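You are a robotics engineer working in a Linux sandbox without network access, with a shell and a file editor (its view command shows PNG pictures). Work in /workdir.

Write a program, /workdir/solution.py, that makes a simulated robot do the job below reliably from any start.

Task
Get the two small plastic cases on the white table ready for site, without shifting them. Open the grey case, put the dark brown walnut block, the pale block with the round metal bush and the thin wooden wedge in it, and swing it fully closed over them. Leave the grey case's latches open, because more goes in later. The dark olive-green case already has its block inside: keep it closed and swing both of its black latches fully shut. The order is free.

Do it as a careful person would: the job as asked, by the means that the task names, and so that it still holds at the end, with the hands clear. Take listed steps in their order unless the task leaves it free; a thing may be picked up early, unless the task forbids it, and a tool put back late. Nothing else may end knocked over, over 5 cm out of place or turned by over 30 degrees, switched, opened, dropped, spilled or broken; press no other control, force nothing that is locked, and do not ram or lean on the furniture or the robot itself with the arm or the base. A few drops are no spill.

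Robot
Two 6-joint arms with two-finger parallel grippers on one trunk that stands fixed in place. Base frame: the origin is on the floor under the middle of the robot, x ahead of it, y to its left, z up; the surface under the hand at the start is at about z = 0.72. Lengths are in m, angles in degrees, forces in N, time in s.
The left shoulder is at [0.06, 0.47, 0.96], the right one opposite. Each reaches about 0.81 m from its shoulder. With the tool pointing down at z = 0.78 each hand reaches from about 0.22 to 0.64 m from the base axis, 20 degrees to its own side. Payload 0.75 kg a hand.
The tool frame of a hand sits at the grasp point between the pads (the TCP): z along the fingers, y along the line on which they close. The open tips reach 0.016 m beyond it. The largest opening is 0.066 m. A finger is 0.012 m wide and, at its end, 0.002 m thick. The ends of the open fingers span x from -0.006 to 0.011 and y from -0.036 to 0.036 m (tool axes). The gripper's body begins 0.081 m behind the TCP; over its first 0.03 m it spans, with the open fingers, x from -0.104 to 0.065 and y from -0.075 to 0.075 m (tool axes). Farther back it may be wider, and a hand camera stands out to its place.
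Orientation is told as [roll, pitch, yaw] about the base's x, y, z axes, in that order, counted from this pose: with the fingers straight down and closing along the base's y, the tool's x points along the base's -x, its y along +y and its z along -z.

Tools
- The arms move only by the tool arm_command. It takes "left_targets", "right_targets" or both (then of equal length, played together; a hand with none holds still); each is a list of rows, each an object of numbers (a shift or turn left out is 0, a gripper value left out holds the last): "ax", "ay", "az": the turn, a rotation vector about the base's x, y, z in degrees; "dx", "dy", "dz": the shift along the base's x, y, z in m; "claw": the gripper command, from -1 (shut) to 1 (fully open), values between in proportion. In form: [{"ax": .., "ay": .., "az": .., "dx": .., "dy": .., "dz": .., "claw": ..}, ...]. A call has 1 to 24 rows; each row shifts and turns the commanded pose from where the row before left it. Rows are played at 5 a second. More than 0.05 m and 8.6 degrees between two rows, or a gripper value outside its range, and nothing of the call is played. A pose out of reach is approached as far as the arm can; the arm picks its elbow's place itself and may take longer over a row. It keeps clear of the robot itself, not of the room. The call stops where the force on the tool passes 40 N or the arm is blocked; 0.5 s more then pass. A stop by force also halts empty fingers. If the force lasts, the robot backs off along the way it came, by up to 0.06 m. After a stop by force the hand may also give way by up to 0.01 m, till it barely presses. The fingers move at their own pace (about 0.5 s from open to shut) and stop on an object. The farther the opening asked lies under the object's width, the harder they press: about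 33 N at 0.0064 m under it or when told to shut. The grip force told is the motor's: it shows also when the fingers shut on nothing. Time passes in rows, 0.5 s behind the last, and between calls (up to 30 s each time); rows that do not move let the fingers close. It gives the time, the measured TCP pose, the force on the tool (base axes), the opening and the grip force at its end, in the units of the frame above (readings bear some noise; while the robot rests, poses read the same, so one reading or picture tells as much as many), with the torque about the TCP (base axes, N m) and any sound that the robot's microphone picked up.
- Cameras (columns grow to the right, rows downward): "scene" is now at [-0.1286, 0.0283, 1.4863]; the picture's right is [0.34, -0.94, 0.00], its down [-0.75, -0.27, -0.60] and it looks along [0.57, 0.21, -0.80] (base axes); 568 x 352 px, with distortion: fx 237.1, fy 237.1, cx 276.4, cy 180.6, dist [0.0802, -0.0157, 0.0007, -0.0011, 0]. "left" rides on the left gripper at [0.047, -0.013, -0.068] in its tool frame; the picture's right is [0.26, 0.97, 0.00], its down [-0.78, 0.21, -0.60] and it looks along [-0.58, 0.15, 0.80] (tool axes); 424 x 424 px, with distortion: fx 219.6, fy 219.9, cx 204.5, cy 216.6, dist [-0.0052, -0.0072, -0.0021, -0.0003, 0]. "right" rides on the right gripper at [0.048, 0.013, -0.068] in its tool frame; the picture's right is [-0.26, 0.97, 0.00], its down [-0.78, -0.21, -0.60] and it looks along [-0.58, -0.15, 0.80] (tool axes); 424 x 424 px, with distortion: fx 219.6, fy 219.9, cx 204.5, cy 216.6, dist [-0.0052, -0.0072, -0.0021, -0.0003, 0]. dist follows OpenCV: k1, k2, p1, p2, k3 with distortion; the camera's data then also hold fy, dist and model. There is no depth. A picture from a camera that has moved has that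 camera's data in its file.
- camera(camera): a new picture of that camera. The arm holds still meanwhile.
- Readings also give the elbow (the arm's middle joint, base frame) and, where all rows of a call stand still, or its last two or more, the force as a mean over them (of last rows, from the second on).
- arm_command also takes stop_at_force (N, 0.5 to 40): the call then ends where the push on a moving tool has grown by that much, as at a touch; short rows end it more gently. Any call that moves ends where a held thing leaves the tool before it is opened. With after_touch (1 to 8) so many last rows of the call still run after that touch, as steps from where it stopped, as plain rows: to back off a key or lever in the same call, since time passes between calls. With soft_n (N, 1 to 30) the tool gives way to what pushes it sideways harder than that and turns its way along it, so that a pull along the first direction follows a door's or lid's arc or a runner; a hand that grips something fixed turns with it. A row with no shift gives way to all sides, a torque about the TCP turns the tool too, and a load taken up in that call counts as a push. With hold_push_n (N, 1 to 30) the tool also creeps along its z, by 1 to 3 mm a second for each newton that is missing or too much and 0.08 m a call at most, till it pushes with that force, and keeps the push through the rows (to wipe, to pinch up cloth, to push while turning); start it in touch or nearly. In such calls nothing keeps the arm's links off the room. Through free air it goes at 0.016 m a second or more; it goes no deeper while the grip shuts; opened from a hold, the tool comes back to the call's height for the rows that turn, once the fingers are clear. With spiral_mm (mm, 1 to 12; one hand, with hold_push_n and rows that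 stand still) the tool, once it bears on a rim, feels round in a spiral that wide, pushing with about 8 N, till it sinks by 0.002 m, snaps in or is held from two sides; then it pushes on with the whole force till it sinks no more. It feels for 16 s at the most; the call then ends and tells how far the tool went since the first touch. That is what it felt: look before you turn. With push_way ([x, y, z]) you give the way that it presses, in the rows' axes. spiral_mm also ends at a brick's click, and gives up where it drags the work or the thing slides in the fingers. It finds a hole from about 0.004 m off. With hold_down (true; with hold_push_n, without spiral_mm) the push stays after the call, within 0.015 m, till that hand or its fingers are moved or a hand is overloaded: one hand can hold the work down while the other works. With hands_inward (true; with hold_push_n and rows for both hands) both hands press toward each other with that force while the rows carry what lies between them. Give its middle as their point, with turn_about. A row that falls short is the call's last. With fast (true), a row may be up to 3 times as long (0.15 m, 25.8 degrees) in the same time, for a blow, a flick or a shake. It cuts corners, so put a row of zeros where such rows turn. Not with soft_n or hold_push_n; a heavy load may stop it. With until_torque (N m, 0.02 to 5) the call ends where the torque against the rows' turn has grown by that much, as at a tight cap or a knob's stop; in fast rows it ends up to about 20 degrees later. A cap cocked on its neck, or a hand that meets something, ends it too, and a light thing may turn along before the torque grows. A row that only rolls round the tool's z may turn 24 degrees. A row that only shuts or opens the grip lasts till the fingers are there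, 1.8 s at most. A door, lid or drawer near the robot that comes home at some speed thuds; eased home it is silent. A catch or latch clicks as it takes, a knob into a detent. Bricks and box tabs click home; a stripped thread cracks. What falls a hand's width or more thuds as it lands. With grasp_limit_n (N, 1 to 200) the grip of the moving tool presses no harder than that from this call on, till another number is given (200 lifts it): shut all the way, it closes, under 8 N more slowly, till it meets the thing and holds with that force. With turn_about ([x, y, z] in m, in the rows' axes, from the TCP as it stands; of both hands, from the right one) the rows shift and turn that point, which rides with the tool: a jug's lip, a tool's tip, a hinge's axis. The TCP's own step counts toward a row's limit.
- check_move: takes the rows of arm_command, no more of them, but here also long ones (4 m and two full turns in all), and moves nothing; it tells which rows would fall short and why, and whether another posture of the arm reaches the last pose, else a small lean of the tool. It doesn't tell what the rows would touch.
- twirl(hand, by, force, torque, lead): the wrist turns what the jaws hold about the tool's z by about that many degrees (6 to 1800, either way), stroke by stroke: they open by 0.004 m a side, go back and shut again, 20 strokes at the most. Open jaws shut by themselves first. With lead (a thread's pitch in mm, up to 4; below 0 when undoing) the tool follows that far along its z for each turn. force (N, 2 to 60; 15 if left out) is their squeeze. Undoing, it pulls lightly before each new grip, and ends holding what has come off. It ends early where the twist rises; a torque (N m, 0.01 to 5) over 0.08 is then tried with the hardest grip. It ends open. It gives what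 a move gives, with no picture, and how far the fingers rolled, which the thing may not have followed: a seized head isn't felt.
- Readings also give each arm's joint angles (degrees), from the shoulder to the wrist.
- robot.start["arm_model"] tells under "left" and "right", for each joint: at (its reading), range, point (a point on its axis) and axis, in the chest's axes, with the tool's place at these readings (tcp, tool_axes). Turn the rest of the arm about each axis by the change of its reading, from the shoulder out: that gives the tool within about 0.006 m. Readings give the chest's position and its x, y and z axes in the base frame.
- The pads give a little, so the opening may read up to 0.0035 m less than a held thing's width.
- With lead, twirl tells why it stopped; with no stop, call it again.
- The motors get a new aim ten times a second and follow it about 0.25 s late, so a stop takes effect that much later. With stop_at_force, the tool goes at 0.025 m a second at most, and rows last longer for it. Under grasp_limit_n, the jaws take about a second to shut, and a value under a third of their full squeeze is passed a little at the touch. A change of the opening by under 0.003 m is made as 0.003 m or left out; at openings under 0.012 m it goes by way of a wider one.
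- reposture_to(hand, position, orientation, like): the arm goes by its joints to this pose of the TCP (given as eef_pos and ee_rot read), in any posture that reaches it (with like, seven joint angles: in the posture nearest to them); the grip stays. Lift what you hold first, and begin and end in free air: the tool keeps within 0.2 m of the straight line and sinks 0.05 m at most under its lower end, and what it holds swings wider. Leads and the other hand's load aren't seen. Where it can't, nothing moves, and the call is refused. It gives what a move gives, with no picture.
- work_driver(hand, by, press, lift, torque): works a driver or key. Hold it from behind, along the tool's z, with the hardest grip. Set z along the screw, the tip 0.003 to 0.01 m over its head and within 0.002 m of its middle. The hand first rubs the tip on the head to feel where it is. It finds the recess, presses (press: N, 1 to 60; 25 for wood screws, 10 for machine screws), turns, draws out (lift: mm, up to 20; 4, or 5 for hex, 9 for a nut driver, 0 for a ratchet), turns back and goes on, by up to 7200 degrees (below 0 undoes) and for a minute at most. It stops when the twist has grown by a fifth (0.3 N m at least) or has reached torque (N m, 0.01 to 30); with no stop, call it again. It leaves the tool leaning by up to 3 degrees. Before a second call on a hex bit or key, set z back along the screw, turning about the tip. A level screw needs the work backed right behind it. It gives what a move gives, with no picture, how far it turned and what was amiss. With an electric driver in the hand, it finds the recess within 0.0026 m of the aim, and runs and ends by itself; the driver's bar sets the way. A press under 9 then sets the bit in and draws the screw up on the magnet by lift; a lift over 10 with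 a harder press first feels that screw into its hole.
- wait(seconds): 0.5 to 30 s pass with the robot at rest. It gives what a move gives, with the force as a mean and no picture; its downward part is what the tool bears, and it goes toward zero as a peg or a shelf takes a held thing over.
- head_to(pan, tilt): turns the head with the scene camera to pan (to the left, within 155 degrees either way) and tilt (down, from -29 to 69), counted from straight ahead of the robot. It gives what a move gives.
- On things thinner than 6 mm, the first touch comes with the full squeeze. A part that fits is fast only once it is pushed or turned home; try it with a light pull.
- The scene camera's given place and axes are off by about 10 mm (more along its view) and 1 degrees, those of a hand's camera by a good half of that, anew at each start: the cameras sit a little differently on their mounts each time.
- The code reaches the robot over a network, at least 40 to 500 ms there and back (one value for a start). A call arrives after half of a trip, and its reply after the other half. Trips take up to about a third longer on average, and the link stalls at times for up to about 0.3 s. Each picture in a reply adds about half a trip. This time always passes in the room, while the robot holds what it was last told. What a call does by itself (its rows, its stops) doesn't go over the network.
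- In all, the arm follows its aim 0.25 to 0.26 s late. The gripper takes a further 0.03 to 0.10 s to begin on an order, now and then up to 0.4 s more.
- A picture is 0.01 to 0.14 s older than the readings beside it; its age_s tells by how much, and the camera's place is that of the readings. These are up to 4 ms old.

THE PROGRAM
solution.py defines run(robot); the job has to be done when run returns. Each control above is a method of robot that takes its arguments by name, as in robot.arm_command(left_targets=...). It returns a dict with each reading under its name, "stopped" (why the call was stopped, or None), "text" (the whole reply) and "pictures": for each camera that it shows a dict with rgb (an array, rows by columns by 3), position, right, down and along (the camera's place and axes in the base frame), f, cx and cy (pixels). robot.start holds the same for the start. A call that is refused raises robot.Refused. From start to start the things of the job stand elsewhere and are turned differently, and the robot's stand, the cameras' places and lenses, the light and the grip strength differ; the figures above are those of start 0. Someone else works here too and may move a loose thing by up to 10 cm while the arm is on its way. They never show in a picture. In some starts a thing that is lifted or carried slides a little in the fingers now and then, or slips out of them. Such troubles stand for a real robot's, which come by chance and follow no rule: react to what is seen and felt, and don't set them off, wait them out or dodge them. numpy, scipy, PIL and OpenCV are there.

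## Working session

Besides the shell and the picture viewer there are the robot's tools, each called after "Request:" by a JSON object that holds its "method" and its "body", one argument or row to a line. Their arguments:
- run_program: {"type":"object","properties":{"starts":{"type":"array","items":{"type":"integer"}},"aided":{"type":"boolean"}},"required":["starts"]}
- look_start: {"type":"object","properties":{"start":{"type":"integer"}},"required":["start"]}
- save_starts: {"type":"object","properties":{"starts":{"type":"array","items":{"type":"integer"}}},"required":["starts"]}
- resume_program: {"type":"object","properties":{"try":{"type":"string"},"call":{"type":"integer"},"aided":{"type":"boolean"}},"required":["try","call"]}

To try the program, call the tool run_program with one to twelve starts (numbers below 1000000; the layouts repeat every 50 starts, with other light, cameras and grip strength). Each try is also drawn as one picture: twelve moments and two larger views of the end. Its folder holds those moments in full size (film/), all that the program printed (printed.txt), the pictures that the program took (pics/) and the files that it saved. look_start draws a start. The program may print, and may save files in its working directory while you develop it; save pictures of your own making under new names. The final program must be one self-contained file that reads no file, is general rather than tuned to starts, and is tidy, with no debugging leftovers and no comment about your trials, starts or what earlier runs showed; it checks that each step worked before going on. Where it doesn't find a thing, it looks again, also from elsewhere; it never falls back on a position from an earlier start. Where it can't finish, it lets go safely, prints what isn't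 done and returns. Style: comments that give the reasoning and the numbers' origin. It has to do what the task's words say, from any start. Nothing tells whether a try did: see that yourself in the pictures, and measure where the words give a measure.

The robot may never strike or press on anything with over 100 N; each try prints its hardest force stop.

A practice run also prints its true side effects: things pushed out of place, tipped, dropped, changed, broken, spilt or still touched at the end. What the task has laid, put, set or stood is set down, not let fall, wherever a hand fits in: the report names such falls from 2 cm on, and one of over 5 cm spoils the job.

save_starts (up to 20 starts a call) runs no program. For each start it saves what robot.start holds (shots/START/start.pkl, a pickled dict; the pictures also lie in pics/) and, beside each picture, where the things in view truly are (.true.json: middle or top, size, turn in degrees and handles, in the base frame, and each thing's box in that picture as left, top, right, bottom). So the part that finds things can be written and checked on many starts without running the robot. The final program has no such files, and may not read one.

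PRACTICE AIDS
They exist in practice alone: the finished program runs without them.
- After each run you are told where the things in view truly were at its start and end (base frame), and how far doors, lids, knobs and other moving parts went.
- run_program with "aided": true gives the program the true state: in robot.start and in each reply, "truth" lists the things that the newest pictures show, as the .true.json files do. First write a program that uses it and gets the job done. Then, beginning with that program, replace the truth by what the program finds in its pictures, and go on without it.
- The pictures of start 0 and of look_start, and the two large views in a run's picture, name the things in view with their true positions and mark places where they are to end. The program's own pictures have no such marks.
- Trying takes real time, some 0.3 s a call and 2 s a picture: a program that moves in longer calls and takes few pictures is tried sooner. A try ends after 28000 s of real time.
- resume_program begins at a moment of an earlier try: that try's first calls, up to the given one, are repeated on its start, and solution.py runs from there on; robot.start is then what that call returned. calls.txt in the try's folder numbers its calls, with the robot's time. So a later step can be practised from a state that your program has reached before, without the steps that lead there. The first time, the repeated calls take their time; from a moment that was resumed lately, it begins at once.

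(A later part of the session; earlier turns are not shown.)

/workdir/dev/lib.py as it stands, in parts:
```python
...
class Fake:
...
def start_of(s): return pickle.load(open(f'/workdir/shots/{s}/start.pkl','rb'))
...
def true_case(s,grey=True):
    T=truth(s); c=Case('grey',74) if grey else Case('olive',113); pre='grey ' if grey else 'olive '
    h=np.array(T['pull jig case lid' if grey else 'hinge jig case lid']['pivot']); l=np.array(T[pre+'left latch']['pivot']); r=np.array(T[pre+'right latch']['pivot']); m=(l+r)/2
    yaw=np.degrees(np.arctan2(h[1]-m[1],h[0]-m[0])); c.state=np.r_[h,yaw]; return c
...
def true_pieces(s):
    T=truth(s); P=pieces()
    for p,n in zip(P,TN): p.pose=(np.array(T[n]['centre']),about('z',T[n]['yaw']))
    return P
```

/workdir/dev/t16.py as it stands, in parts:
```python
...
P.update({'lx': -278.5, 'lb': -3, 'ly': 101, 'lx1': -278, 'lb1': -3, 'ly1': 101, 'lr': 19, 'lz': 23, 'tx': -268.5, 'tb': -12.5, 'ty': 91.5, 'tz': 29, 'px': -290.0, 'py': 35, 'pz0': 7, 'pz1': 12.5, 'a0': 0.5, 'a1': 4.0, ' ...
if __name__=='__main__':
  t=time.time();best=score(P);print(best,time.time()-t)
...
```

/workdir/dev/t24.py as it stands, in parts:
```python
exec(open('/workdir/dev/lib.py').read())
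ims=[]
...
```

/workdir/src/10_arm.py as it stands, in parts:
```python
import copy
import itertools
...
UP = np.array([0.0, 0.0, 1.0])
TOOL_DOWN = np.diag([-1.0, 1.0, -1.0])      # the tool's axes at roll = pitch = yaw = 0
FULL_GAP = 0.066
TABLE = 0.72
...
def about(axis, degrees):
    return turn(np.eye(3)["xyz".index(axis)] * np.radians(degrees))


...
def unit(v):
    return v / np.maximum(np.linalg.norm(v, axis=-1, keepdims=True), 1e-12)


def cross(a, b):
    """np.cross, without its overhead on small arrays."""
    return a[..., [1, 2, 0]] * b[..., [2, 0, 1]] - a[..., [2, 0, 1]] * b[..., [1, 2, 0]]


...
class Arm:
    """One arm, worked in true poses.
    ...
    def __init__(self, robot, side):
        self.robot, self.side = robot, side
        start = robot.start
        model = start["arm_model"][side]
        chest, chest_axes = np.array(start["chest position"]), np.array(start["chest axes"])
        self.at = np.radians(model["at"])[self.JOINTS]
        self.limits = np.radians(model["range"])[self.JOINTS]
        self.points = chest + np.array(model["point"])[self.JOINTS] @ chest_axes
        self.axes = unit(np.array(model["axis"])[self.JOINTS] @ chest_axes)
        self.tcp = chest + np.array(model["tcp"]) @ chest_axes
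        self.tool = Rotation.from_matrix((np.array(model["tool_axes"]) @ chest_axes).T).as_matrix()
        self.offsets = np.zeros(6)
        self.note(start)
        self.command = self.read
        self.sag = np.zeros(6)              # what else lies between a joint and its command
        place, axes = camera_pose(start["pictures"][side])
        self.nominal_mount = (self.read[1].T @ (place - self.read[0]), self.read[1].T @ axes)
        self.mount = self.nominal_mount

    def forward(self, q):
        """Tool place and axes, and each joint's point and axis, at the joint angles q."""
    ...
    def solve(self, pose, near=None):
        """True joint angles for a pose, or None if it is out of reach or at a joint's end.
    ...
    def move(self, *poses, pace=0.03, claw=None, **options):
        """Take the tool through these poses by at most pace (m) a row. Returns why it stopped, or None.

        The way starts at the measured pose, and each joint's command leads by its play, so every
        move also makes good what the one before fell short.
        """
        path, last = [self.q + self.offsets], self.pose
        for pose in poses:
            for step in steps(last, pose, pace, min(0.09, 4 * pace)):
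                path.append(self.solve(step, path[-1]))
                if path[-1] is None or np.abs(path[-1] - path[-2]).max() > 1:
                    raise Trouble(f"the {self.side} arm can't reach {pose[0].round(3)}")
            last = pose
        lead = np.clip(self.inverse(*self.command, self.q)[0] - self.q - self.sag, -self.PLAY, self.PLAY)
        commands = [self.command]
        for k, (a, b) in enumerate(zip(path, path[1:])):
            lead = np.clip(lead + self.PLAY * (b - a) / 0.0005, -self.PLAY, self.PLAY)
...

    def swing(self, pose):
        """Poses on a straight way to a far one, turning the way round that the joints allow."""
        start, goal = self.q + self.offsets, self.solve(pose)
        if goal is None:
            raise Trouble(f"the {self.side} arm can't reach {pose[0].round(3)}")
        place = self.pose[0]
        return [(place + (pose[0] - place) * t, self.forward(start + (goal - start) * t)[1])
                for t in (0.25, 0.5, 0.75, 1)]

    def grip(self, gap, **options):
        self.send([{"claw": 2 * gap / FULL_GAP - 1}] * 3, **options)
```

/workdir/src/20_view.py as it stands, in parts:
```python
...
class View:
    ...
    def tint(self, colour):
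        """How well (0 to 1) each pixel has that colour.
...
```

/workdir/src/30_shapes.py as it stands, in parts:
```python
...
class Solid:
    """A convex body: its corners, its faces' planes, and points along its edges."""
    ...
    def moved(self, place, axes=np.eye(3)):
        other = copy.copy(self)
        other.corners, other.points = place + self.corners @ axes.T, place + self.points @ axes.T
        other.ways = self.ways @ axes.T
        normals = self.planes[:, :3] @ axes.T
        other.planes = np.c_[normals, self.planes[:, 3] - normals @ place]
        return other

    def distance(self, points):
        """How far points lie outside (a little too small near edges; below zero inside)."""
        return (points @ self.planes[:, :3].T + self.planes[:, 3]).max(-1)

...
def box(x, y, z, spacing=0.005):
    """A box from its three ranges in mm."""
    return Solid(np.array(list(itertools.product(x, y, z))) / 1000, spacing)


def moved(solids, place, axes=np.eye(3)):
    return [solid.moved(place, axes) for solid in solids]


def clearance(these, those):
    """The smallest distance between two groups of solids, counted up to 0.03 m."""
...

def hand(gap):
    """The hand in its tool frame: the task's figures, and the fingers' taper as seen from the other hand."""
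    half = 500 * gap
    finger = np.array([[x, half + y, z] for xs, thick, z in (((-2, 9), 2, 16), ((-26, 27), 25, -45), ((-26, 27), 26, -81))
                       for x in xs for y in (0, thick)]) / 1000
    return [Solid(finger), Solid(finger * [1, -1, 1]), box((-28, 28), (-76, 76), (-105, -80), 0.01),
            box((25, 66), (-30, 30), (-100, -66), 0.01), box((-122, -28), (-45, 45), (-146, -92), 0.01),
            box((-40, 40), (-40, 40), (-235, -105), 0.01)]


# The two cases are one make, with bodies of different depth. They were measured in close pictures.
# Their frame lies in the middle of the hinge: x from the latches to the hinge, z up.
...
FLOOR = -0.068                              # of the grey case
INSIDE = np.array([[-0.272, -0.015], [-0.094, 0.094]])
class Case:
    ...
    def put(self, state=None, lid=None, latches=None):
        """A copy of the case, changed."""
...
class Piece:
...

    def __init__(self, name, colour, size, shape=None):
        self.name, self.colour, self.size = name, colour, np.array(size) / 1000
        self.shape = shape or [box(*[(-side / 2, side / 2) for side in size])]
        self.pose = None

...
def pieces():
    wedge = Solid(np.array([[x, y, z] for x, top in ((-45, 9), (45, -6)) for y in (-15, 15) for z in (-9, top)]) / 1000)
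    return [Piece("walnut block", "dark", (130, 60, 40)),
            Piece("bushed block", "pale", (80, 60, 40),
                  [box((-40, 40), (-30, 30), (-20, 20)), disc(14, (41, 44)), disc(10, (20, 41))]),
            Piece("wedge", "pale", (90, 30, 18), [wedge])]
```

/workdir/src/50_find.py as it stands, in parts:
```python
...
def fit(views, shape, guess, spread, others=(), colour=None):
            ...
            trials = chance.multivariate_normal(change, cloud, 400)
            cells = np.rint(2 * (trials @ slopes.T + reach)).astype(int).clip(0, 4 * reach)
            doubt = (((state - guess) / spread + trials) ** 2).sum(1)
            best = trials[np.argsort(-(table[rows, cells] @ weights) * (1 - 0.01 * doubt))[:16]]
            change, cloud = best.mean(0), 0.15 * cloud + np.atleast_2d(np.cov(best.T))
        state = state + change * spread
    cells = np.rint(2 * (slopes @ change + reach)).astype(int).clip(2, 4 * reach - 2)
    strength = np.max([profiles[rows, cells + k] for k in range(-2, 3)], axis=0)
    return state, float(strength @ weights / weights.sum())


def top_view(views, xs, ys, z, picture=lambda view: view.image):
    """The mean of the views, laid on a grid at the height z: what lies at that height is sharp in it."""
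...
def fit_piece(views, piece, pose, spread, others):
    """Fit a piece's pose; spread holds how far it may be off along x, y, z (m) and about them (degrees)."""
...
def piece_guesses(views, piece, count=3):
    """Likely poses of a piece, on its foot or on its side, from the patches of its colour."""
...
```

View /workdir/dev/m1.png

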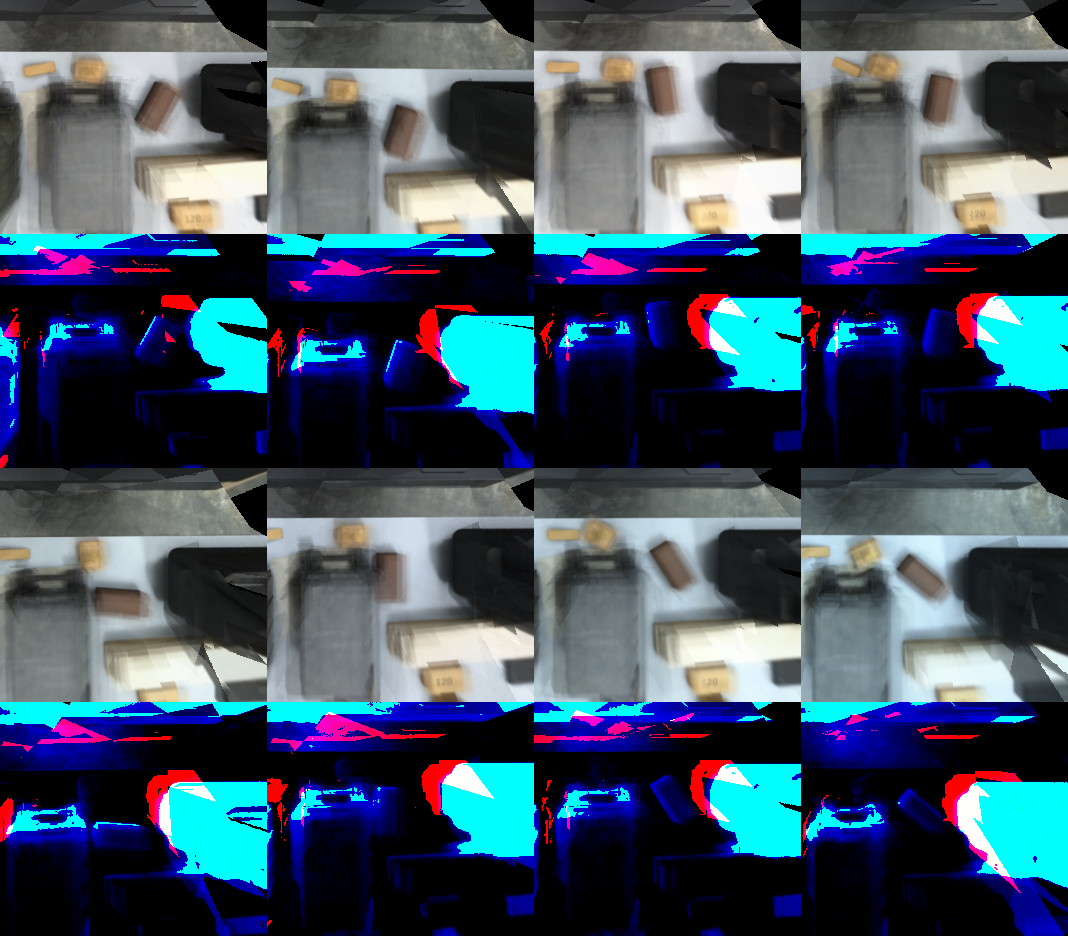

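```bash
cd /workdir; python3 - <<'E'
s=open('src/10_arm.py').read()
i=s.index("    def swing(self"); j=s.index("    def grip(self")
s=s[:i]+'''    def way(self, *poses):
        """Close-set poses and joint angles on straight lines through far ones, or None if out of reach.

        The tool turns as it would if the joints went evenly, so it goes round the way that they allow.
        """
        way = [(self.pose, self.q + self.offsets)]
        for pose in poses:
            (first, start), goal = way[-1], self.solve(pose)
            if goal is None:
                return None
            count = int(max(np.linalg.norm(pose[0] - first[0]) / 0.029, np.abs(goal - start).max() / 0.08)) + 1
            for t in np.arange(1, count + 1) / count:
                step = first[0] + (pose[0] - first[0]) * t, self.forward(start + (goal - start) * t)[1]
                q = self.solve(step, way[-1][1])
                if q is None or np.abs(q - way[-1][1]).max() > 0.6:
                    return None
                way.append((step, q))
        return way[1:]

'''+s[j:]
s=s.replace("min(0.09, 4 * pace)","min(0.11, 4 * pace)")
s=s.replace('''        self.mount = self.nominal_mount
''','''        self.mount = self.nominal_mount
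        self.white = np.zeros(3)            # the table's colour in this hand's camera
''')
s=s.replace('''def cross(a, b):''','''def joined(a, b):
    """The pose b, given in the frame a."""
    return a[0] + a[1] @ b[0], a[1] @ b[1]


def inverted(pose):
    return -pose[1].T @ pose[0], pose[1].T


def raised(pose, height):
    return pose[0] + height * UP, pose[1]


def backed(pose, length):
    """A tool pose drawn back along the fingers."""
    return pose[0] - length * pose[1][:, 2], pose[1]


def cross(a, b):''')
open('src/10_arm.py','w').write(s)
s=open('src/30_shapes.py').read()
s=s.replace("def hand(gap):","@functools.lru_cache(maxsize=None)\ndef hand(gap):")
s=s.replace('''# The two cases are one make''','''FOREARM = box((-40, 280), (-40, 40), (-40, 40), 0.02)       # from the wrist towards the elbow
TABLE_TOP = box((150, 1200), (-800, 1000), (1000 * TABLE - 30, 1000 * TABLE), 1)

# The two cases are one make''')
open('src/30_shapes.py','w').write(s)
s=open('src/50_find.py').read()
s=s.replace("return state, float(strength @ weights / weights.sum())","return state, float(strength @ weights / (weights.sum() + 8))     # a few points alone prove little")
s+='''

def find_piece(views, piece, others):
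    """The best fitting pose of a piece anywhere on the table or in the case, with its edge strength."""
    fits = [fit_piece(views, piece, guess, [0.008, 0.008, 0.003, 0, 0, 8], others) for guess in piece_guesses(views, piece)]
    return max(fits, key=lambda found: found[0], default=(0.0, None))


def tall_things(views, cases):
    """Solids over the wide black patches on the table, such as the tool tote, up to 0.34 m high."""
    cell = 0.005
    xs, ys = np.arange(0.24, 0.8, cell), np.arange(-0.5, 0.85, cell)
    black = top_view(views, xs, ys, TABLE, lambda view: view.tint("black"))[0][..., 0] > 0.9
    grid = np.stack([*np.meshgrid(xs, ys, indexing="ij"), np.full(black.shape, TABLE + 0.04)], -1)
    for case in cases:
        black &= case.body[0].moved(*case.frame).distance(grid) > 0.06
    count, labels = cv2.connectedComponents(cv2.morphologyEx(black.astype(np.uint8), cv2.MORPH_OPEN, np.ones((11, 11))))
    solids = []
    for label in range(1, count):
        outline = cv2.approxPolyDP(cv2.convexHull(np.argwhere(labels == label).astype(np.int32)), 1, True)[:, 0]
        solids.append(Solid([[xs[i], ys[j], z] for i, j in outline for z in (TABLE, TABLE + 0.34)], 0.01))
    return solids
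'''
open('src/50_find.py','w').write(s)
E
sed -i 's/^import copy/import copy\nimport functools/' src/10_arm.py
cat > src/60_plan.py <<'E'


# ---------------------------------------------------------------- planning

def hand_at(pose, gap):
    return moved(hand(round(gap, 3)), *pose)


def forearm_at(arm, q):
    points = arm.forward(q)[2]
    along = unit(points[3] - points[4])
    side = unit(cross(UP, along))
    return [FOREARM.moved(points[4], np.c_[along, side, cross(along, side)])]


def strain(arm, pose):
    """How awkward a pose is: 0 if easy, 1 with the arm nearly straight or the wrist's axes in line, inf if out of reach."""
    q = arm.solve(pose)
    if q is None:
        return np.inf
    elbow, wrist = np.degrees(q[[2, 4]])
    return np.inf if elbow < 12 or wrist < 6 else max((35 - elbow) / 23, (20 - wrist) / 14, 0)


def rest_frame(piece):
    """Axes along, across and up for the face that a piece lies on, in its own frame, and its half sizes along them."""
    rest = max((about("x", angle) for angle in (0, 90, 180, 270)), key=lambda r: (piece.pose[1] @ r)[2, 2])
    return rest, np.abs(rest.T @ piece.size) / 2


class Grasp:
    """A way to hold a piece by its long sides: the tool's pose in the piece's frame, and what that costs."""

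    def __init__(self, piece, offset, tilt, height, flip):
        rest, half = rest_frame(piece)
        axes = about("y", tilt) @ about("z", flip) @ TOOL_DOWN
        self.depth = 2 * half[2] - height                   # of the fingertips under the piece's top
        tip = np.array([piece.middle + offset, 0, height - half[2]]) + axes[:, 2] * [0.016, 0, 0] * (piece.name != "wedge")
        self.hold = rest @ (tip - axes @ FINGERTIP), rest @ axes
        self.width = 2 * half[1]
        self.gap = min(self.width + 0.016, FULL_GAP)
        self.cost = (offset / 0.02) ** 2 + (tilt / 30) ** 2 + (height > 0.012)


def grasps(piece):
    """All grasps that are worth a try, the best first."""
    reach = int(1000 * piece.size[0] / 2) - 12
    heights = (0.003,) if piece.name == "wedge" else (0.010, 0.020)
    offsets = [mm / 1000 for mm in range(-48, 49, 6) if abs(mm + 1000 * piece.middle) <= reach]
    if piece.name == "wedge":           # its thin end is too low for the fingers
        offsets = [offset for offset in offsets if offset < 0.02]
    every = itertools.product(offsets, range(-40, 41, 10), heights, (0, 180))
    return sorted((Grasp(piece, *choice) for choice in every), key=lambda grasp: grasp.cost)


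def spots(piece, case, packed):
    """Free places for a piece on the case's floor as (cost, pose), those nearest to its own place first."""
    rest, half = rest_frame(piece)
    others, found = [solid for other in packed for solid in other.solids()], []
    for yaw, x, y in itertools.product((0, 180, 90, 270), np.arange(-0.255, -0.03, 0.006), np.arange(-0.072, 0.073, 0.006)):
        extent = np.abs(about("z", yaw) @ half)[:2]
        to_wall = min((np.array([x, y]) - extent - INSIDE[:, 0]).min(), (INSIDE[:, 1] - [x, y] - extent).min())
        if to_wall > 0.008:
            cost = np.sum(((np.array([x, y]) - piece.home) / 0.02) ** 2) + 3 * (yaw % 180 > 0)
            found.append((cost, joined(case.frame, (np.array([x, y, FLOOR + half[2]]), about("z", yaw) @ rest.T))))
    found.sort(key=lambda spot: spot[0])
    return [spot for spot in found if clearance(piece.solids(spot[1])[:1], others) > 0.008]


def squeeze(room, enough):
    """The cost of having less room than enough."""
    return np.inf if room < 0.001 else 6 * max(1 - room / enough, 0) ** 2 + (room < enough)


def best_spot(arm, hold, gap, free, obstacles, limit=np.inf):
    """The cheapest of the free spots that the hand, holding a piece so, can go down to: (cost, pose)."""
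    best, tried = (limit, None), 0
    for cost, spot in free:
        if cost >= best[0] or tried > 60:
            break
        tool = joined(spot, hold)
        wrist = tool[0] - 0.2 * tool[1][:, 2]
        if np.linalg.norm(wrist - arm.points[1]) > 0.605:   # the arm's length from shoulder to wrist
            continue
        tried += 1
        room = min(clearance(hand_at(pose, gap), obstacles) for pose in (tool, raised(tool, 0.05), raised(tool, CARRY)))
        cost += squeeze(room, 0.012)
        if cost < best[0]:
            cost += 2 * max(strain(arm, tool), strain(arm, raised(tool, CARRY)))
            best = min(best, (cost, spot), key=lambda option: option[0])
    return best


def best_grasp(arm, piece, free, obstacles, banned=()):
    """The grasp that serves best both for picking the piece up and for setting it down, or None."""
    best = np.inf, None
    for grasp in grasps(piece):
        if grasp.cost + free[0][0] >= best[0]:
            break
        tool = joined(piece.pose, grasp.hold)
        if any(np.linalg.norm(tool[0] - place) < 0.015 for place in banned):
            continue
        room = min(clearance(hand_at(tool, grasp.gap), obstacles + piece.solids()[1:]),
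                   clearance(hand_at(tool, grasp.width), piece.solids()[1:]))
        if grasp.cost + squeeze(room, 0.008) >= best[0]:
            continue
        awkward = max(strain(arm, pose) for pose in (tool, backed(tool, 0.07), raised(tool, CARRY)))
        if awkward == np.inf:
            continue
        room = min(room, clearance(forearm_at(arm, arm.solve(tool)), obstacles),
                   *(clearance(hand_at(raised(tool, rise), grasp.width), obstacles) for rise in (0.015, 0.03, 0.05, 0.08)))
        cost = grasp.cost + squeeze(room, 0.008) + 2 * awkward
        if cost + free[0][0] < best[0]:
            more, spot = best_spot(arm, grasp.hold, grasp.gap, free, obstacles, best[0] - cost)
            if spot is not None:
                grasp.room, grasp.spot = room, spot
                best = cost + more, grasp
    return best[1]
E
python3 - <<'E'
s=open('/workdir/src/30_shapes.py').read()
s=s.replace('''    def __init__(self, name, colour, size, shape=None):
        self.name, self.colour, self.size = name, colour, np.array(size) / 1000
''','''    def __init__(self, name, colour, size, home, shape=None, middle=0.0):
        self.name, self.colour, self.size = name, colour, np.array(size) / 1000
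        self.home, self.middle = np.array(home) / 1000, middle      # its place in the case; where along it to grip
''')
s=s.replace('(130, 60, 40))','(130, 60, 40), (-102, 21))').replace('"pale", (80, 60, 40),\n','"pale", (80, 60, 40), (-219, 21),\n').replace('(90, 30, 18), [wedge])','(90, 30, 18), (-180, -42), [wedge], -0.015)')
s=s.replace("FOREARM = ","FINGERTIP = np.array([0.0035, 0, 0.016])                    # midway between the tips\nFOREARM = ")
open('/workdir/src/30_shapes.py','w').write(s)
s=open('/workdir/src/60_plan.py').read()
s=s.replace("def hand_at(","CARRY = 0.095       # a lift that takes a piece from the table or the case's floor 0.02 m over the rim\n\n\ndef hand_at(")
open('/workdir/src/60_plan.py','w').write(s)
E
cat > dev/t25.py <<'E'
exec(open('/workdir/dev/lib.py').read())
def tote(g): return [box((280,570),(590,900),(720,1060),0.01).moved(np.array([g.state[0]-0.683,g.state[1]-0.256,0]))]
if __name__=='__main__':
  for s in range(int(sys.argv[1]),int(sys.argv[2])):
    a=Arm(Fake(start_of(s)),'left'); g=true_case(s).put(lid=82); o=true_case(s,False).put(latches=[0,0]); P=true_pieces(s); packed=[];out=[];t=time.time()
    for p in (P[0],P[2],P[1]):
        obs=g.solids()+o.solids()+tote(g)+[x for r in P if r is not p for x in r.solids()]
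        free=spots(p,g,packed); G=best_grasp(a,p,free,obs)
        if G is None: out.append(p.name+' NONE'); continue
        loc=joined(inverted(g.frame),G.spot); tool=joined(G.spot,G.hold)
        out.append(f"{p.name[:3]} c{G.cost:.1f} x{G.hold[0][0]*1000:.0f} t{np.degrees(np.arccos(-tool[1][2,2])):.0f} room {G.room*1000:.0f} at {(loc[0][:2]*1000).round()} y{np.degrees(np.arctan2(-tool[1][1,0],-tool[1][0,0])):.0f}")
        p.pose=G.spot; packed.append(p)
    print(s,f'{time.time()-t:.0f}s',' | '.join(out),flush=True)
E
(python3 dev/t25.py 0 20 > /tmp/a.txt 2>&1 & python3 dev/t25.py 20 40 > /tmp/b.txt 2>&1; wait; cat /tmp/a.txt /tmp/b.txt)
```

```text
0 17s wal c0.0 x4 t0 room 25 at [-105.   18.] y-180 | wed c0.1 x-17 t0 room 24 at [-183.  -36.] y0 | bus c1.1 x-3 t10 room 8 at [-219.   24.] y0
1 21s wal c0.0 x4 t0 room 20 at [-105.   18.] y-180 | wed c0.1 x-17 t0 room 13 at [-183.  -36.] y0 | bus c1.1 x-10 t0 room 16 at [-219.   24.] y0
2 15s wal c0.1 x-3 t10 room 16 at [-105.   18.] y-180 | wed c0.1 x-17 t0 room 12 at [-183.  -36.] y0 | bus c1.5 x9 t10 room 4 at [-219.   24.] y-180
3 13s wal c0.0 x4 t0 room 12 at [-105.   18.] y-180 | wed c0.1 x-24 t0 room 20 at [-183.  -36.] y-180 | bus c1.9 x21 t10 room 8 at [-219.   24.] y0
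4 19s wal c0.0 x-4 t0 room 13 at [-105.   18.] y-180 | wed c0.1 x-17 t0 room 13 at [-183.  -36.] y0 | bus c1.1 x-10 t0 room 16 at [-219.   24.] y0
5 14s wal c0.0 x4 t0 room 29 at [-105.   18.] y-180 | wed c0.1 x-17 t0 room 14 at [-183.  -36.] y0 | bus c1.9 x-21 t10 room 8 at [-219.   24.] y0
6 6s wal c0.0 x4 t0 room 25 at [-105.   18.] y-180 | wed c1.3 x12 t20 room 2 at [-183.  -36.] y-180 | bus c1.2 x-3 t10 room 9 at [-219.   18.] y0
7 24s wal c0.5 x15 t10 room 18 at [-117.   18.] y-180 | wed c0.2 x-27 t10 room 19 at [-183.  -36.] y-180 | bushed block NONE
8 17s wal c6.9 x51 t10 room 4 at [-105.   18.] y-180 | wed c0.1 x-24 t0 room 10 at [-183.  -36.] y-180 | bus c1.9 x-21 t10 room 8 at [-219.   24.] y0
9 4s wal c0.2 x-9 t10 room 9 at [-105.   18.] y-180 | wed c0.8 x-36 t20 room 4 at [-177.  -36.] y-180 | bushed block NONE
10 11s wal c4.4 x-46 t0 room 5 at [-105.   18.] y-180 | wed c0.1 x-24 t0 room 13 at [-183.  -36.] y-180 | bus c2.6 x21 t10 room 4 at [-219.   24.] y-180
11 13s wal c0.0 x4 t0 room 26 at [-105.   18.] y-180 | wed c0.1 x-24 t0 room 20 at [-183.  -36.] y-180 | bus c1.2 x-3 t10 room 9 at [-219.   24.] y-180
12 11s wal c0.1 x-3 t10 room 8 at [-105.   18.] y-180 | wed c0.0 x-12 t0 room 9 at [-189.  -36.] y0 | bus c1.9 x-21 t10 room 8 at [-219.   24.] y0
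13 10s wal c0.0 x4 t0 room 30 at [-105.   18.] y-180 | wed c0.1 x-17 t0 room 9 at [-183.  -36.] y0 | bus c1.9 x-21 t10 room 8 at [-219.   24.] y0
14 6s wal c0.0 x4 t0 room 8 at [-105.   18.] y-180 | wed c0.9 x-32 t10 room 5 at [-189.  -36.] y0 | bus c2.3 x21 t20 room 9 at [-219.   24.] y0
15 16s wal c0.1 x-3 t10 room 25 at [-105.   18.] y-180 | wed c0.1 x-17 t0 room 14 at [-183.  -36.] y0 | bus c1.1 x-2 t0 room 11 at [-219.   24.] y-180
16 13s wal c0.0 x4 t0 room 19 at [-105.   18.] y-180 | wed c0.1 x-17 t0 room 10 at [-183.  -36.] y0 | bus c1.2 x-3 t10 room 9 at [-219.   24.] y-180
17 18s wal c0.0 x-4 t0 room 30 at [-105.   18.] y-180 | wed c0.1 x-17 t0 room 13 at [-183.  -36.] y0 | bus c1.1 x-10 t0 room 16 at [-219.   24.] y0
18 10s wal c0.0 x4 t0 room 24 at [-105.   18.] y-180 | wed c0.1 x-17 t0 room 12 at [-183.  -36.] y0 | bushed block NONE
19 13s wal c0.0 x4 t0 room 24 at [-105.   18.] y-180 | wed c0.5 x3 t10 room 19 at [-195.  -36.] y-180 | bus c1.9 x-21 t10 room 8 at [-219.   24.] y0
20 12s wal c0.0 x4 t0 room 10 at [-105.   18.] y-180 | wed c0.1 x-17 t0 room 13 at [-183.  -36.] y0 | bushed block NONE
21 30s wal c0.5 x-9 t10 room 7 at [-111.   18.] y-180 | wed c0.1 x-21 t10 room 24 at [-183.  -36.] y-180 | bushed block NONE
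22 10s wal c0.5 x-3 t20 room 8 at [-105.   18.] y-180 | wed c0.1 x-24 t0 room 19 at [-183.  -36.] y-180 | bus c2.6 x-27 t10 room 2 at [-219.   30.] y0
23 11s wal c0.1 x3 t10 room 18 at [-105.   18.] y-180 | wed c0.1 x-17 t0 room 14 at [-183.  -36.] y0 | bus c1.9 x-21 t10 room 8 at [-219.   24.] y0
24 12s wal c0.0 x4 t0 room 11 at [-105.   18.] y-180 | wed c0.1 x-24 t0 room 20 at [-183.  -36.] y-180 | bus c1.9 x-21 t10 room 8 at [-219.   24.] y0
25 16s wal c0.0 x4 t0 room 25 at [-105.   18.] y-180 | wed c0.1 x-17 t0 room 13 at [-183.  -36.] y0 | bus c1.1 x-10 t0 room 13 at [-219.   24.] y0
26 18s wal c0.0 x4 t0 room 30 at [-105.   18.] y-180 | wed c0.1 x-17 t0 room 14 at [-183.  -36.] y0 | bus c1.1 x2 t0 room 13 at [-219.   24.] y-180
27 15s wal c0.0 x4 t0 room 18 at [-105.   18.] y-180 | wed c0.1 x-24 t0 room 12 at [-183.  -36.] y-180 | bus c2.3 x-21 t20 room 9 at [-219.   24.] y0
28 21s wal c0.0 x4 t0 room 18 at [-105.   18.] y-180 | wed c0.1 x-17 t0 room 17 at [-183.  -36.] y0 | bus c1.1 x-2 t0 room 8 at [-219.   24.] y-180
29 23s wal c0.0 x4 t0 room 14 at [-105.   18.] y-180 | wed c0.1 x-24 t0 room 21 at [-183.  -36.] y-180 | bus c1.1 x2 t0 room 16 at [-219.   24.] y-180
30 11s wal c0.0 x-4 t0 room 30 at [-105.   18.] y-180 | wed c0.1 x-24 t0 room 20 at [-183.  -36.] y-180 | bus c2.9 x-27 t20 room 2 at [-219.   18.] y0
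31 19s wal c0.1 x3 t10 room 18 at [-105.   18.] y-180 | wed c0.1 x-17 t0 room 13 at [-183.  -36.] y0 | bus c1.1 x-2 t0 room 16 at [-219.   24.] y-180
32 14s wal c0.0 x4 t0 room 28 at [-105.   18.] y-180 | wed c0.1 x-24 t0 room 20 at [-183.  -36.] y-180 | bus c1.1 x2 t0 room 9 at [-219.   24.] y-180
33 11s wal c0.5 x3 t20 room 12 at [-105.   18.] y-180 | wed c0.1 x-24 t0 room 20 at [-183.  -36.] y-180 | bus c1.4 x16 t0 room 8 at [-219.   24.] y0
34 25s wal c0.0 x4 t0 room 18 at [-105.   18.] y-180 | wed c0.1 x-24 t0 room 16 at [-183.  -36.] y-180 | bus c1.1 x-2 t0 room 13 at [-219.   24.] y-180
35 16s wal c0.8 x-22 t0 room 9 at [-105.   18.] y-180 | wed c0.1 x-17 t0 room 24 at [-183.  -36.] y0 | bus c1.9 x-21 t10 room 8 at [-219.   24.] y0
36 13s wal c0.0 x4 t0 room 23 at [-105.   18.] y-180 | wed c0.1 x-17 t0 room 14 at [-183.  -36.] y0 | bus c1.9 x-21 t10 room 8 at [-219.   24.] y0
37 16s wal c0.0 x4 t0 room 18 at [-105.   18.] y-180 | wed c0.1 x-24 t0 room 17 at [-183.  -36.] y-180 | bus c1.9 x-21 t10 room 8 at [-219.   24.] y0
38 10s wal c0.0 x-4 t0 room 30 at [-105.   18.] y-180 | wed c0.1 x-17 t0 room 8 at [-183.  -36.] y0 | bus c1.1 x-2 t0 room 8 at [-219.   24.] y-180
39 12s wal c0.0 x4 t0 room 9 at [-105.   18.] y-180 | wed c0.1 x-17 t0 room 14 at [-183.  -36.] y0 | bus c1.9 x-21 t10 room 8 at [-219.   24.] y0
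```

```bash
cd /workdir; ls; ls dev src; wc -l src/*.py; cat src/10_arm.py
```

```text
dev
pics
runs
shots
solution.py
src
start0
dev:
base0.py
build.py
collect.py
dbg.py
e1.py
kin.py
lib.py
log3.pkl
log4.pkl
m1.png
m2.png
mont.py
mounts.pkl
mounts2.pkl
mounts3.pkl
ov.py
pm.py
sfm.py
sfm0.pkl
summ.py
t1.py
t10.py
t11.py
t12.py
t13.py
t14.py
t15.py
t16.py
t17.py
t18.py
t19.py
t2.py
t20.py
t21.py
t22.py
t23.py
t24.py
t25.py
t3.py
t4.py
t5.py
t6.py
t7.py
t8.py
t9.py

src:
10_arm.py
20_view.py
30_shapes.py
40_calib.py
50_find.py
60_plan.py
  236 src/10_arm.py
  118 src/20_view.py
  173 src/30_shapes.py
  168 src/40_calib.py
  181 src/50_find.py
  121 src/60_plan.py
  997 total
import copy
import functools
import itertools

import cv2
import numpy as np
from scipy.ndimage import gaussian_filter1d
from scipy.spatial import ConvexHull
from scipy.spatial.transform import Rotation

UP = np.array([0.0, 0.0, 1.0])
TOOL_DOWN = np.diag([-1.0, 1.0, -1.0])      # the tool's axes at roll = pitch = yaw = 0
FULL_GAP = 0.066
TABLE = 0.72


class Trouble(Exception):
    """A step that did not work; the text says what was seen."""


def turn(vector):
    """Rotation matrix of a rotation vector in radians."""
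    return cv2.Rodrigues(np.asarray(vector, float))[0]


def turn_between(a, b):
    """Rotation vector, in radians, that takes the axes a to the axes b."""
    return Rotation.from_matrix(b @ a.T).as_rotvec()


def about(axis, degrees):
    return turn(np.eye(3)["xyz".index(axis)] * np.radians(degrees))


def tool_axes(roll=0.0, pitch=0.0, yaw=0.0):
    return about("z", yaw) @ about("y", pitch) @ about("x", roll) @ TOOL_DOWN


def unit(v):
    return v / np.maximum(np.linalg.norm(v, axis=-1, keepdims=True), 1e-12)


def joined(a, b):
    """The pose b, given in the frame a."""
    return a[0] + a[1] @ b[0], a[1] @ b[1]


def inverted(pose):
    return -pose[1].T @ pose[0], pose[1].T


def raised(pose, height):
    return pose[0] + height * UP, pose[1]


def backed(pose, length):
    """A tool pose drawn back along the fingers."""
    return pose[0] - length * pose[1][:, 2], pose[1]


def cross(a, b):
    """np.cross, without its overhead on small arrays."""
    return a[..., [1, 2, 0]] * b[..., [2, 0, 1]] - a[..., [2, 0, 1]] * b[..., [1, 2, 0]]


def steps(a, b, length, angle):
    """Poses from a (left out) to b, no more than that length and angle apart."""
    shift, spin = b[0] - a[0], turn_between(a[1], b[1])
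    count = int(np.ceil(max(np.linalg.norm(shift) / length, np.linalg.norm(spin) / angle, 1e-3)))
    return [(a[0] + shift * k / count, turn(spin * k / count) @ a[1]) for k in range(1, count + 1)]


# ---------------------------------------------------------------- the arms

class Arm:
    """One arm, worked in true poses.

    The motors' readings differ from the true joint angles by fixed offsets, and the hand's
    camera sits off its nominal mount. Both are found by calibrate(); from then on every pose
    that goes in or out of this class is a true one.
    """

    JOINTS = [0, 1, 3, 4, 5, 6]             # the third entry of the readings is no joint
    # How far friction lets each joint trail its command, as measured on moves through free air.
    PLAY = np.radians([0.13, 0.85, 0.4, 0.15, 0.2, 0.23])

    def __init__(self, robot, side):
        self.robot, self.side = robot, side
        start = robot.start
        model = start["arm_model"][side]
        chest, chest_axes = np.array(start["chest position"]), np.array(start["chest axes"])
        self.at = np.radians(model["at"])[self.JOINTS]
        self.limits = np.radians(model["range"])[self.JOINTS]
        self.points = chest + np.array(model["point"])[self.JOINTS] @ chest_axes
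        self.axes = unit(np.array(model["axis"])[self.JOINTS] @ chest_axes)
        self.tcp = chest + np.array(model["tcp"]) @ chest_axes
        self.tool = Rotation.from_matrix((np.array(model["tool_axes"]) @ chest_axes).T).as_matrix()
        self.offsets = np.zeros(6)
        self.note(start)
        self.command = self.read
        self.sag = np.zeros(6)              # what else lies between a joint and its command
        place, axes = camera_pose(start["pictures"][side])
        self.nominal_mount = (self.read[1].T @ (place - self.read[0]), self.read[1].T @ axes)
        self.mount = self.nominal_mount
        self.white = np.zeros(3)            # the table's colour in this hand's camera

    def forward(self, q):
        """Tool place and axes, and each joint's point and axis, at the joint angles q."""
        axes, shift, points, ways = np.eye(3), np.zeros(3), [], []
        for point, axis, angle in zip(self.points, self.axes, q - self.at):
            points.append(axes @ point + shift)
            ways.append(axes @ axis)
            axes = axes @ turn(axis * angle)
            shift = points[-1] - axes @ point
        return axes @ self.tcp + shift, axes @ self.tool, np.array(points), np.array(ways)

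    def inverse(self, place, axes, q):
        """Joint angles near q for a tool pose (damped Newton steps), and whether they reach it."""
        q = q.copy()
        for _ in range(40):
            p, r, points, ways = self.forward(q)
            error = np.r_[place - p, 0.2 * turn_between(r, axes)]
            if np.abs(error).max() < 1e-5:
                return q, True
            jacobian = np.r_[cross(ways, p - points).T, 0.2 * ways.T]
            step = np.linalg.solve(jacobian.T @ jacobian + 1e-6 * np.eye(6), jacobian.T @ error)
            q += step * min(1.0, 0.3 / np.abs(step).max())
        return q, False

    def note(self, reply):
        """Take the readings of a reply."""
        self.reply = reply
        self.read = (np.array(reply[self.side + "_eef_pos"]), tool_axes(*reply[self.side + "_ee_rot"]))
        rounded = np.radians(reply[self.side + "_joint angles"])[self.JOINTS]
        self.q = self.polish(*self.read, rounded)
        self.gap = reply[self.side + "_finger_gap"]
        self.force = np.array(reply[self.side + "_wrist_force"])

    def polish(self, place, axes, q):
        """The angles are told to 0.1 degree only; the pose is finer, except near a singularity."""
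        finer, reached = self.inverse(place, axes, q)
        return finer if reached and np.abs(finer - q).max() < 0.1 else q

    @property
    def pose(self):
        return self.forward(self.q + self.offsets)[:2]

    def solve(self, pose, near=None):
        """True joint angles for a pose, or None if it is out of reach or at a joint's end.

        Without near, the posture is the usual one, with the elbow up and the wrist not flipped.
        """
        if near is None:
            wrist = pose[0] - 0.2 * pose[1][:, 2] - self.points[0]
            heading = np.arctan2(wrist[1], wrist[0]) * self.axes[0, 2]
            near = np.r_[heading, np.radians([15, 85, 0, 70, 0])]
            _, axes, _, ways = self.forward(near)
            near[5] = turn_between(axes, pose[1]) @ ways[5]
        q, reached = self.inverse(*pose, near)
        q[5] = (q[5] + np.pi) % (2 * np.pi) - np.pi
        room = np.minimum(q - self.offsets - self.limits[:, 0], self.limits[:, 1] - q + self.offsets)
        return q if reached and room.min() > 0.04 else None

    def send(self, rows, **options):
        reply = self.robot.arm_command(**{self.side + "_targets": rows}, **options)
        self.note(reply)
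        return reply["stopped"]

    def move(self, *poses, pace=0.03, claw=None, **options):
        """Take the tool through these poses by at most pace (m) a row. Returns why it stopped, or None.

        The way starts at the measured pose, and each joint's command leads by its play, so every
        move also makes good what the one before fell short.
        """
        path, last = [self.q + self.offsets], self.pose
        for pose in poses:
            for step in steps(last, pose, pace, min(0.11, 4 * pace)):
                path.append(self.solve(step, path[-1]))
                if path[-1] is None or np.abs(path[-1] - path[-2]).max() > 1:
                    raise Trouble(f"the {self.side} arm can't reach {pose[0].round(3)}")
            last = pose
        lead = np.clip(self.inverse(*self.command, self.q)[0] - self.q - self.sag, -self.PLAY, self.PLAY)
        commands = [self.command]
        for k, (a, b) in enumerate(zip(path, path[1:])):
            lead = np.clip(lead + self.PLAY * (b - a) / 0.0005, -self.PLAY, self.PLAY)
            for q in ([a, b] if k == 0 else [b]):       # the first row only takes up the play
                # A row may go 0.05 m and 8.6 degrees.
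                commands += steps(commands[-1], self.forward(q - self.offsets + self.sag + lead)[:2], 0.048, 0.145)
        rows = []
        for a, b in zip(commands, commands[1:]):
            values = np.r_[b[0] - a[0], np.degrees(turn_between(a[1], b[1]))]
            rows.append(dict(zip(("dx", "dy", "dz", "ax", "ay", "az"), values.tolist())))
            if claw is not None:
                rows[-1]["claw"] = 2 * claw / FULL_GAP - 1
        for first in range(0, len(rows), 24):
            stopped = self.send(rows[first:first + 24], **options)
            if stopped:
                self.command = self.read        # after a stop the robot goes on from where it stands
                return stopped
        self.command = commands[-1]
        short = path[-1] - self.offsets - self.q
        if np.abs(short).max() > 0.08:
            return "it fell short"
        self.sag += short
        return None

    def reach(self, pose, within=0.001, **options):
        """Move through free air until the tool is that near the pose."""
        for _ in range(5):
            stopped = self.move(pose, **options)
            if stopped:
                raise Trouble(f"the {self.side} arm was stopped: {stopped}")
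            if np.abs(self.pose[0] - pose[0]).max() < within:
                return

    def way(self, *poses):
        """Close-set poses and joint angles on straight lines through far ones, or None if out of reach.

        The tool turns as it would if the joints went evenly, so it goes round the way that they allow.
        """
        way = [(self.pose, self.q + self.offsets)]
        for pose in poses:
            (first, start), goal = way[-1], self.solve(pose)
            if goal is None:
                return None
            count = int(max(np.linalg.norm(pose[0] - first[0]) / 0.029, np.abs(goal - start).max() / 0.08)) + 1
            for t in np.arange(1, count + 1) / count:
                step = first[0] + (pose[0] - first[0]) * t, self.forward(start + (goal - start) * t)[1]
                q = self.solve(step, way[-1][1])
                if q is None or np.abs(q - way[-1][1]).max() > 0.6:
                    return None
                way.append((step, q))
        return way[1:]

    def grip(self, gap, **options):
        self.send([{"claw": 2 * gap / FULL_GAP - 1}] * 3, **options)
```

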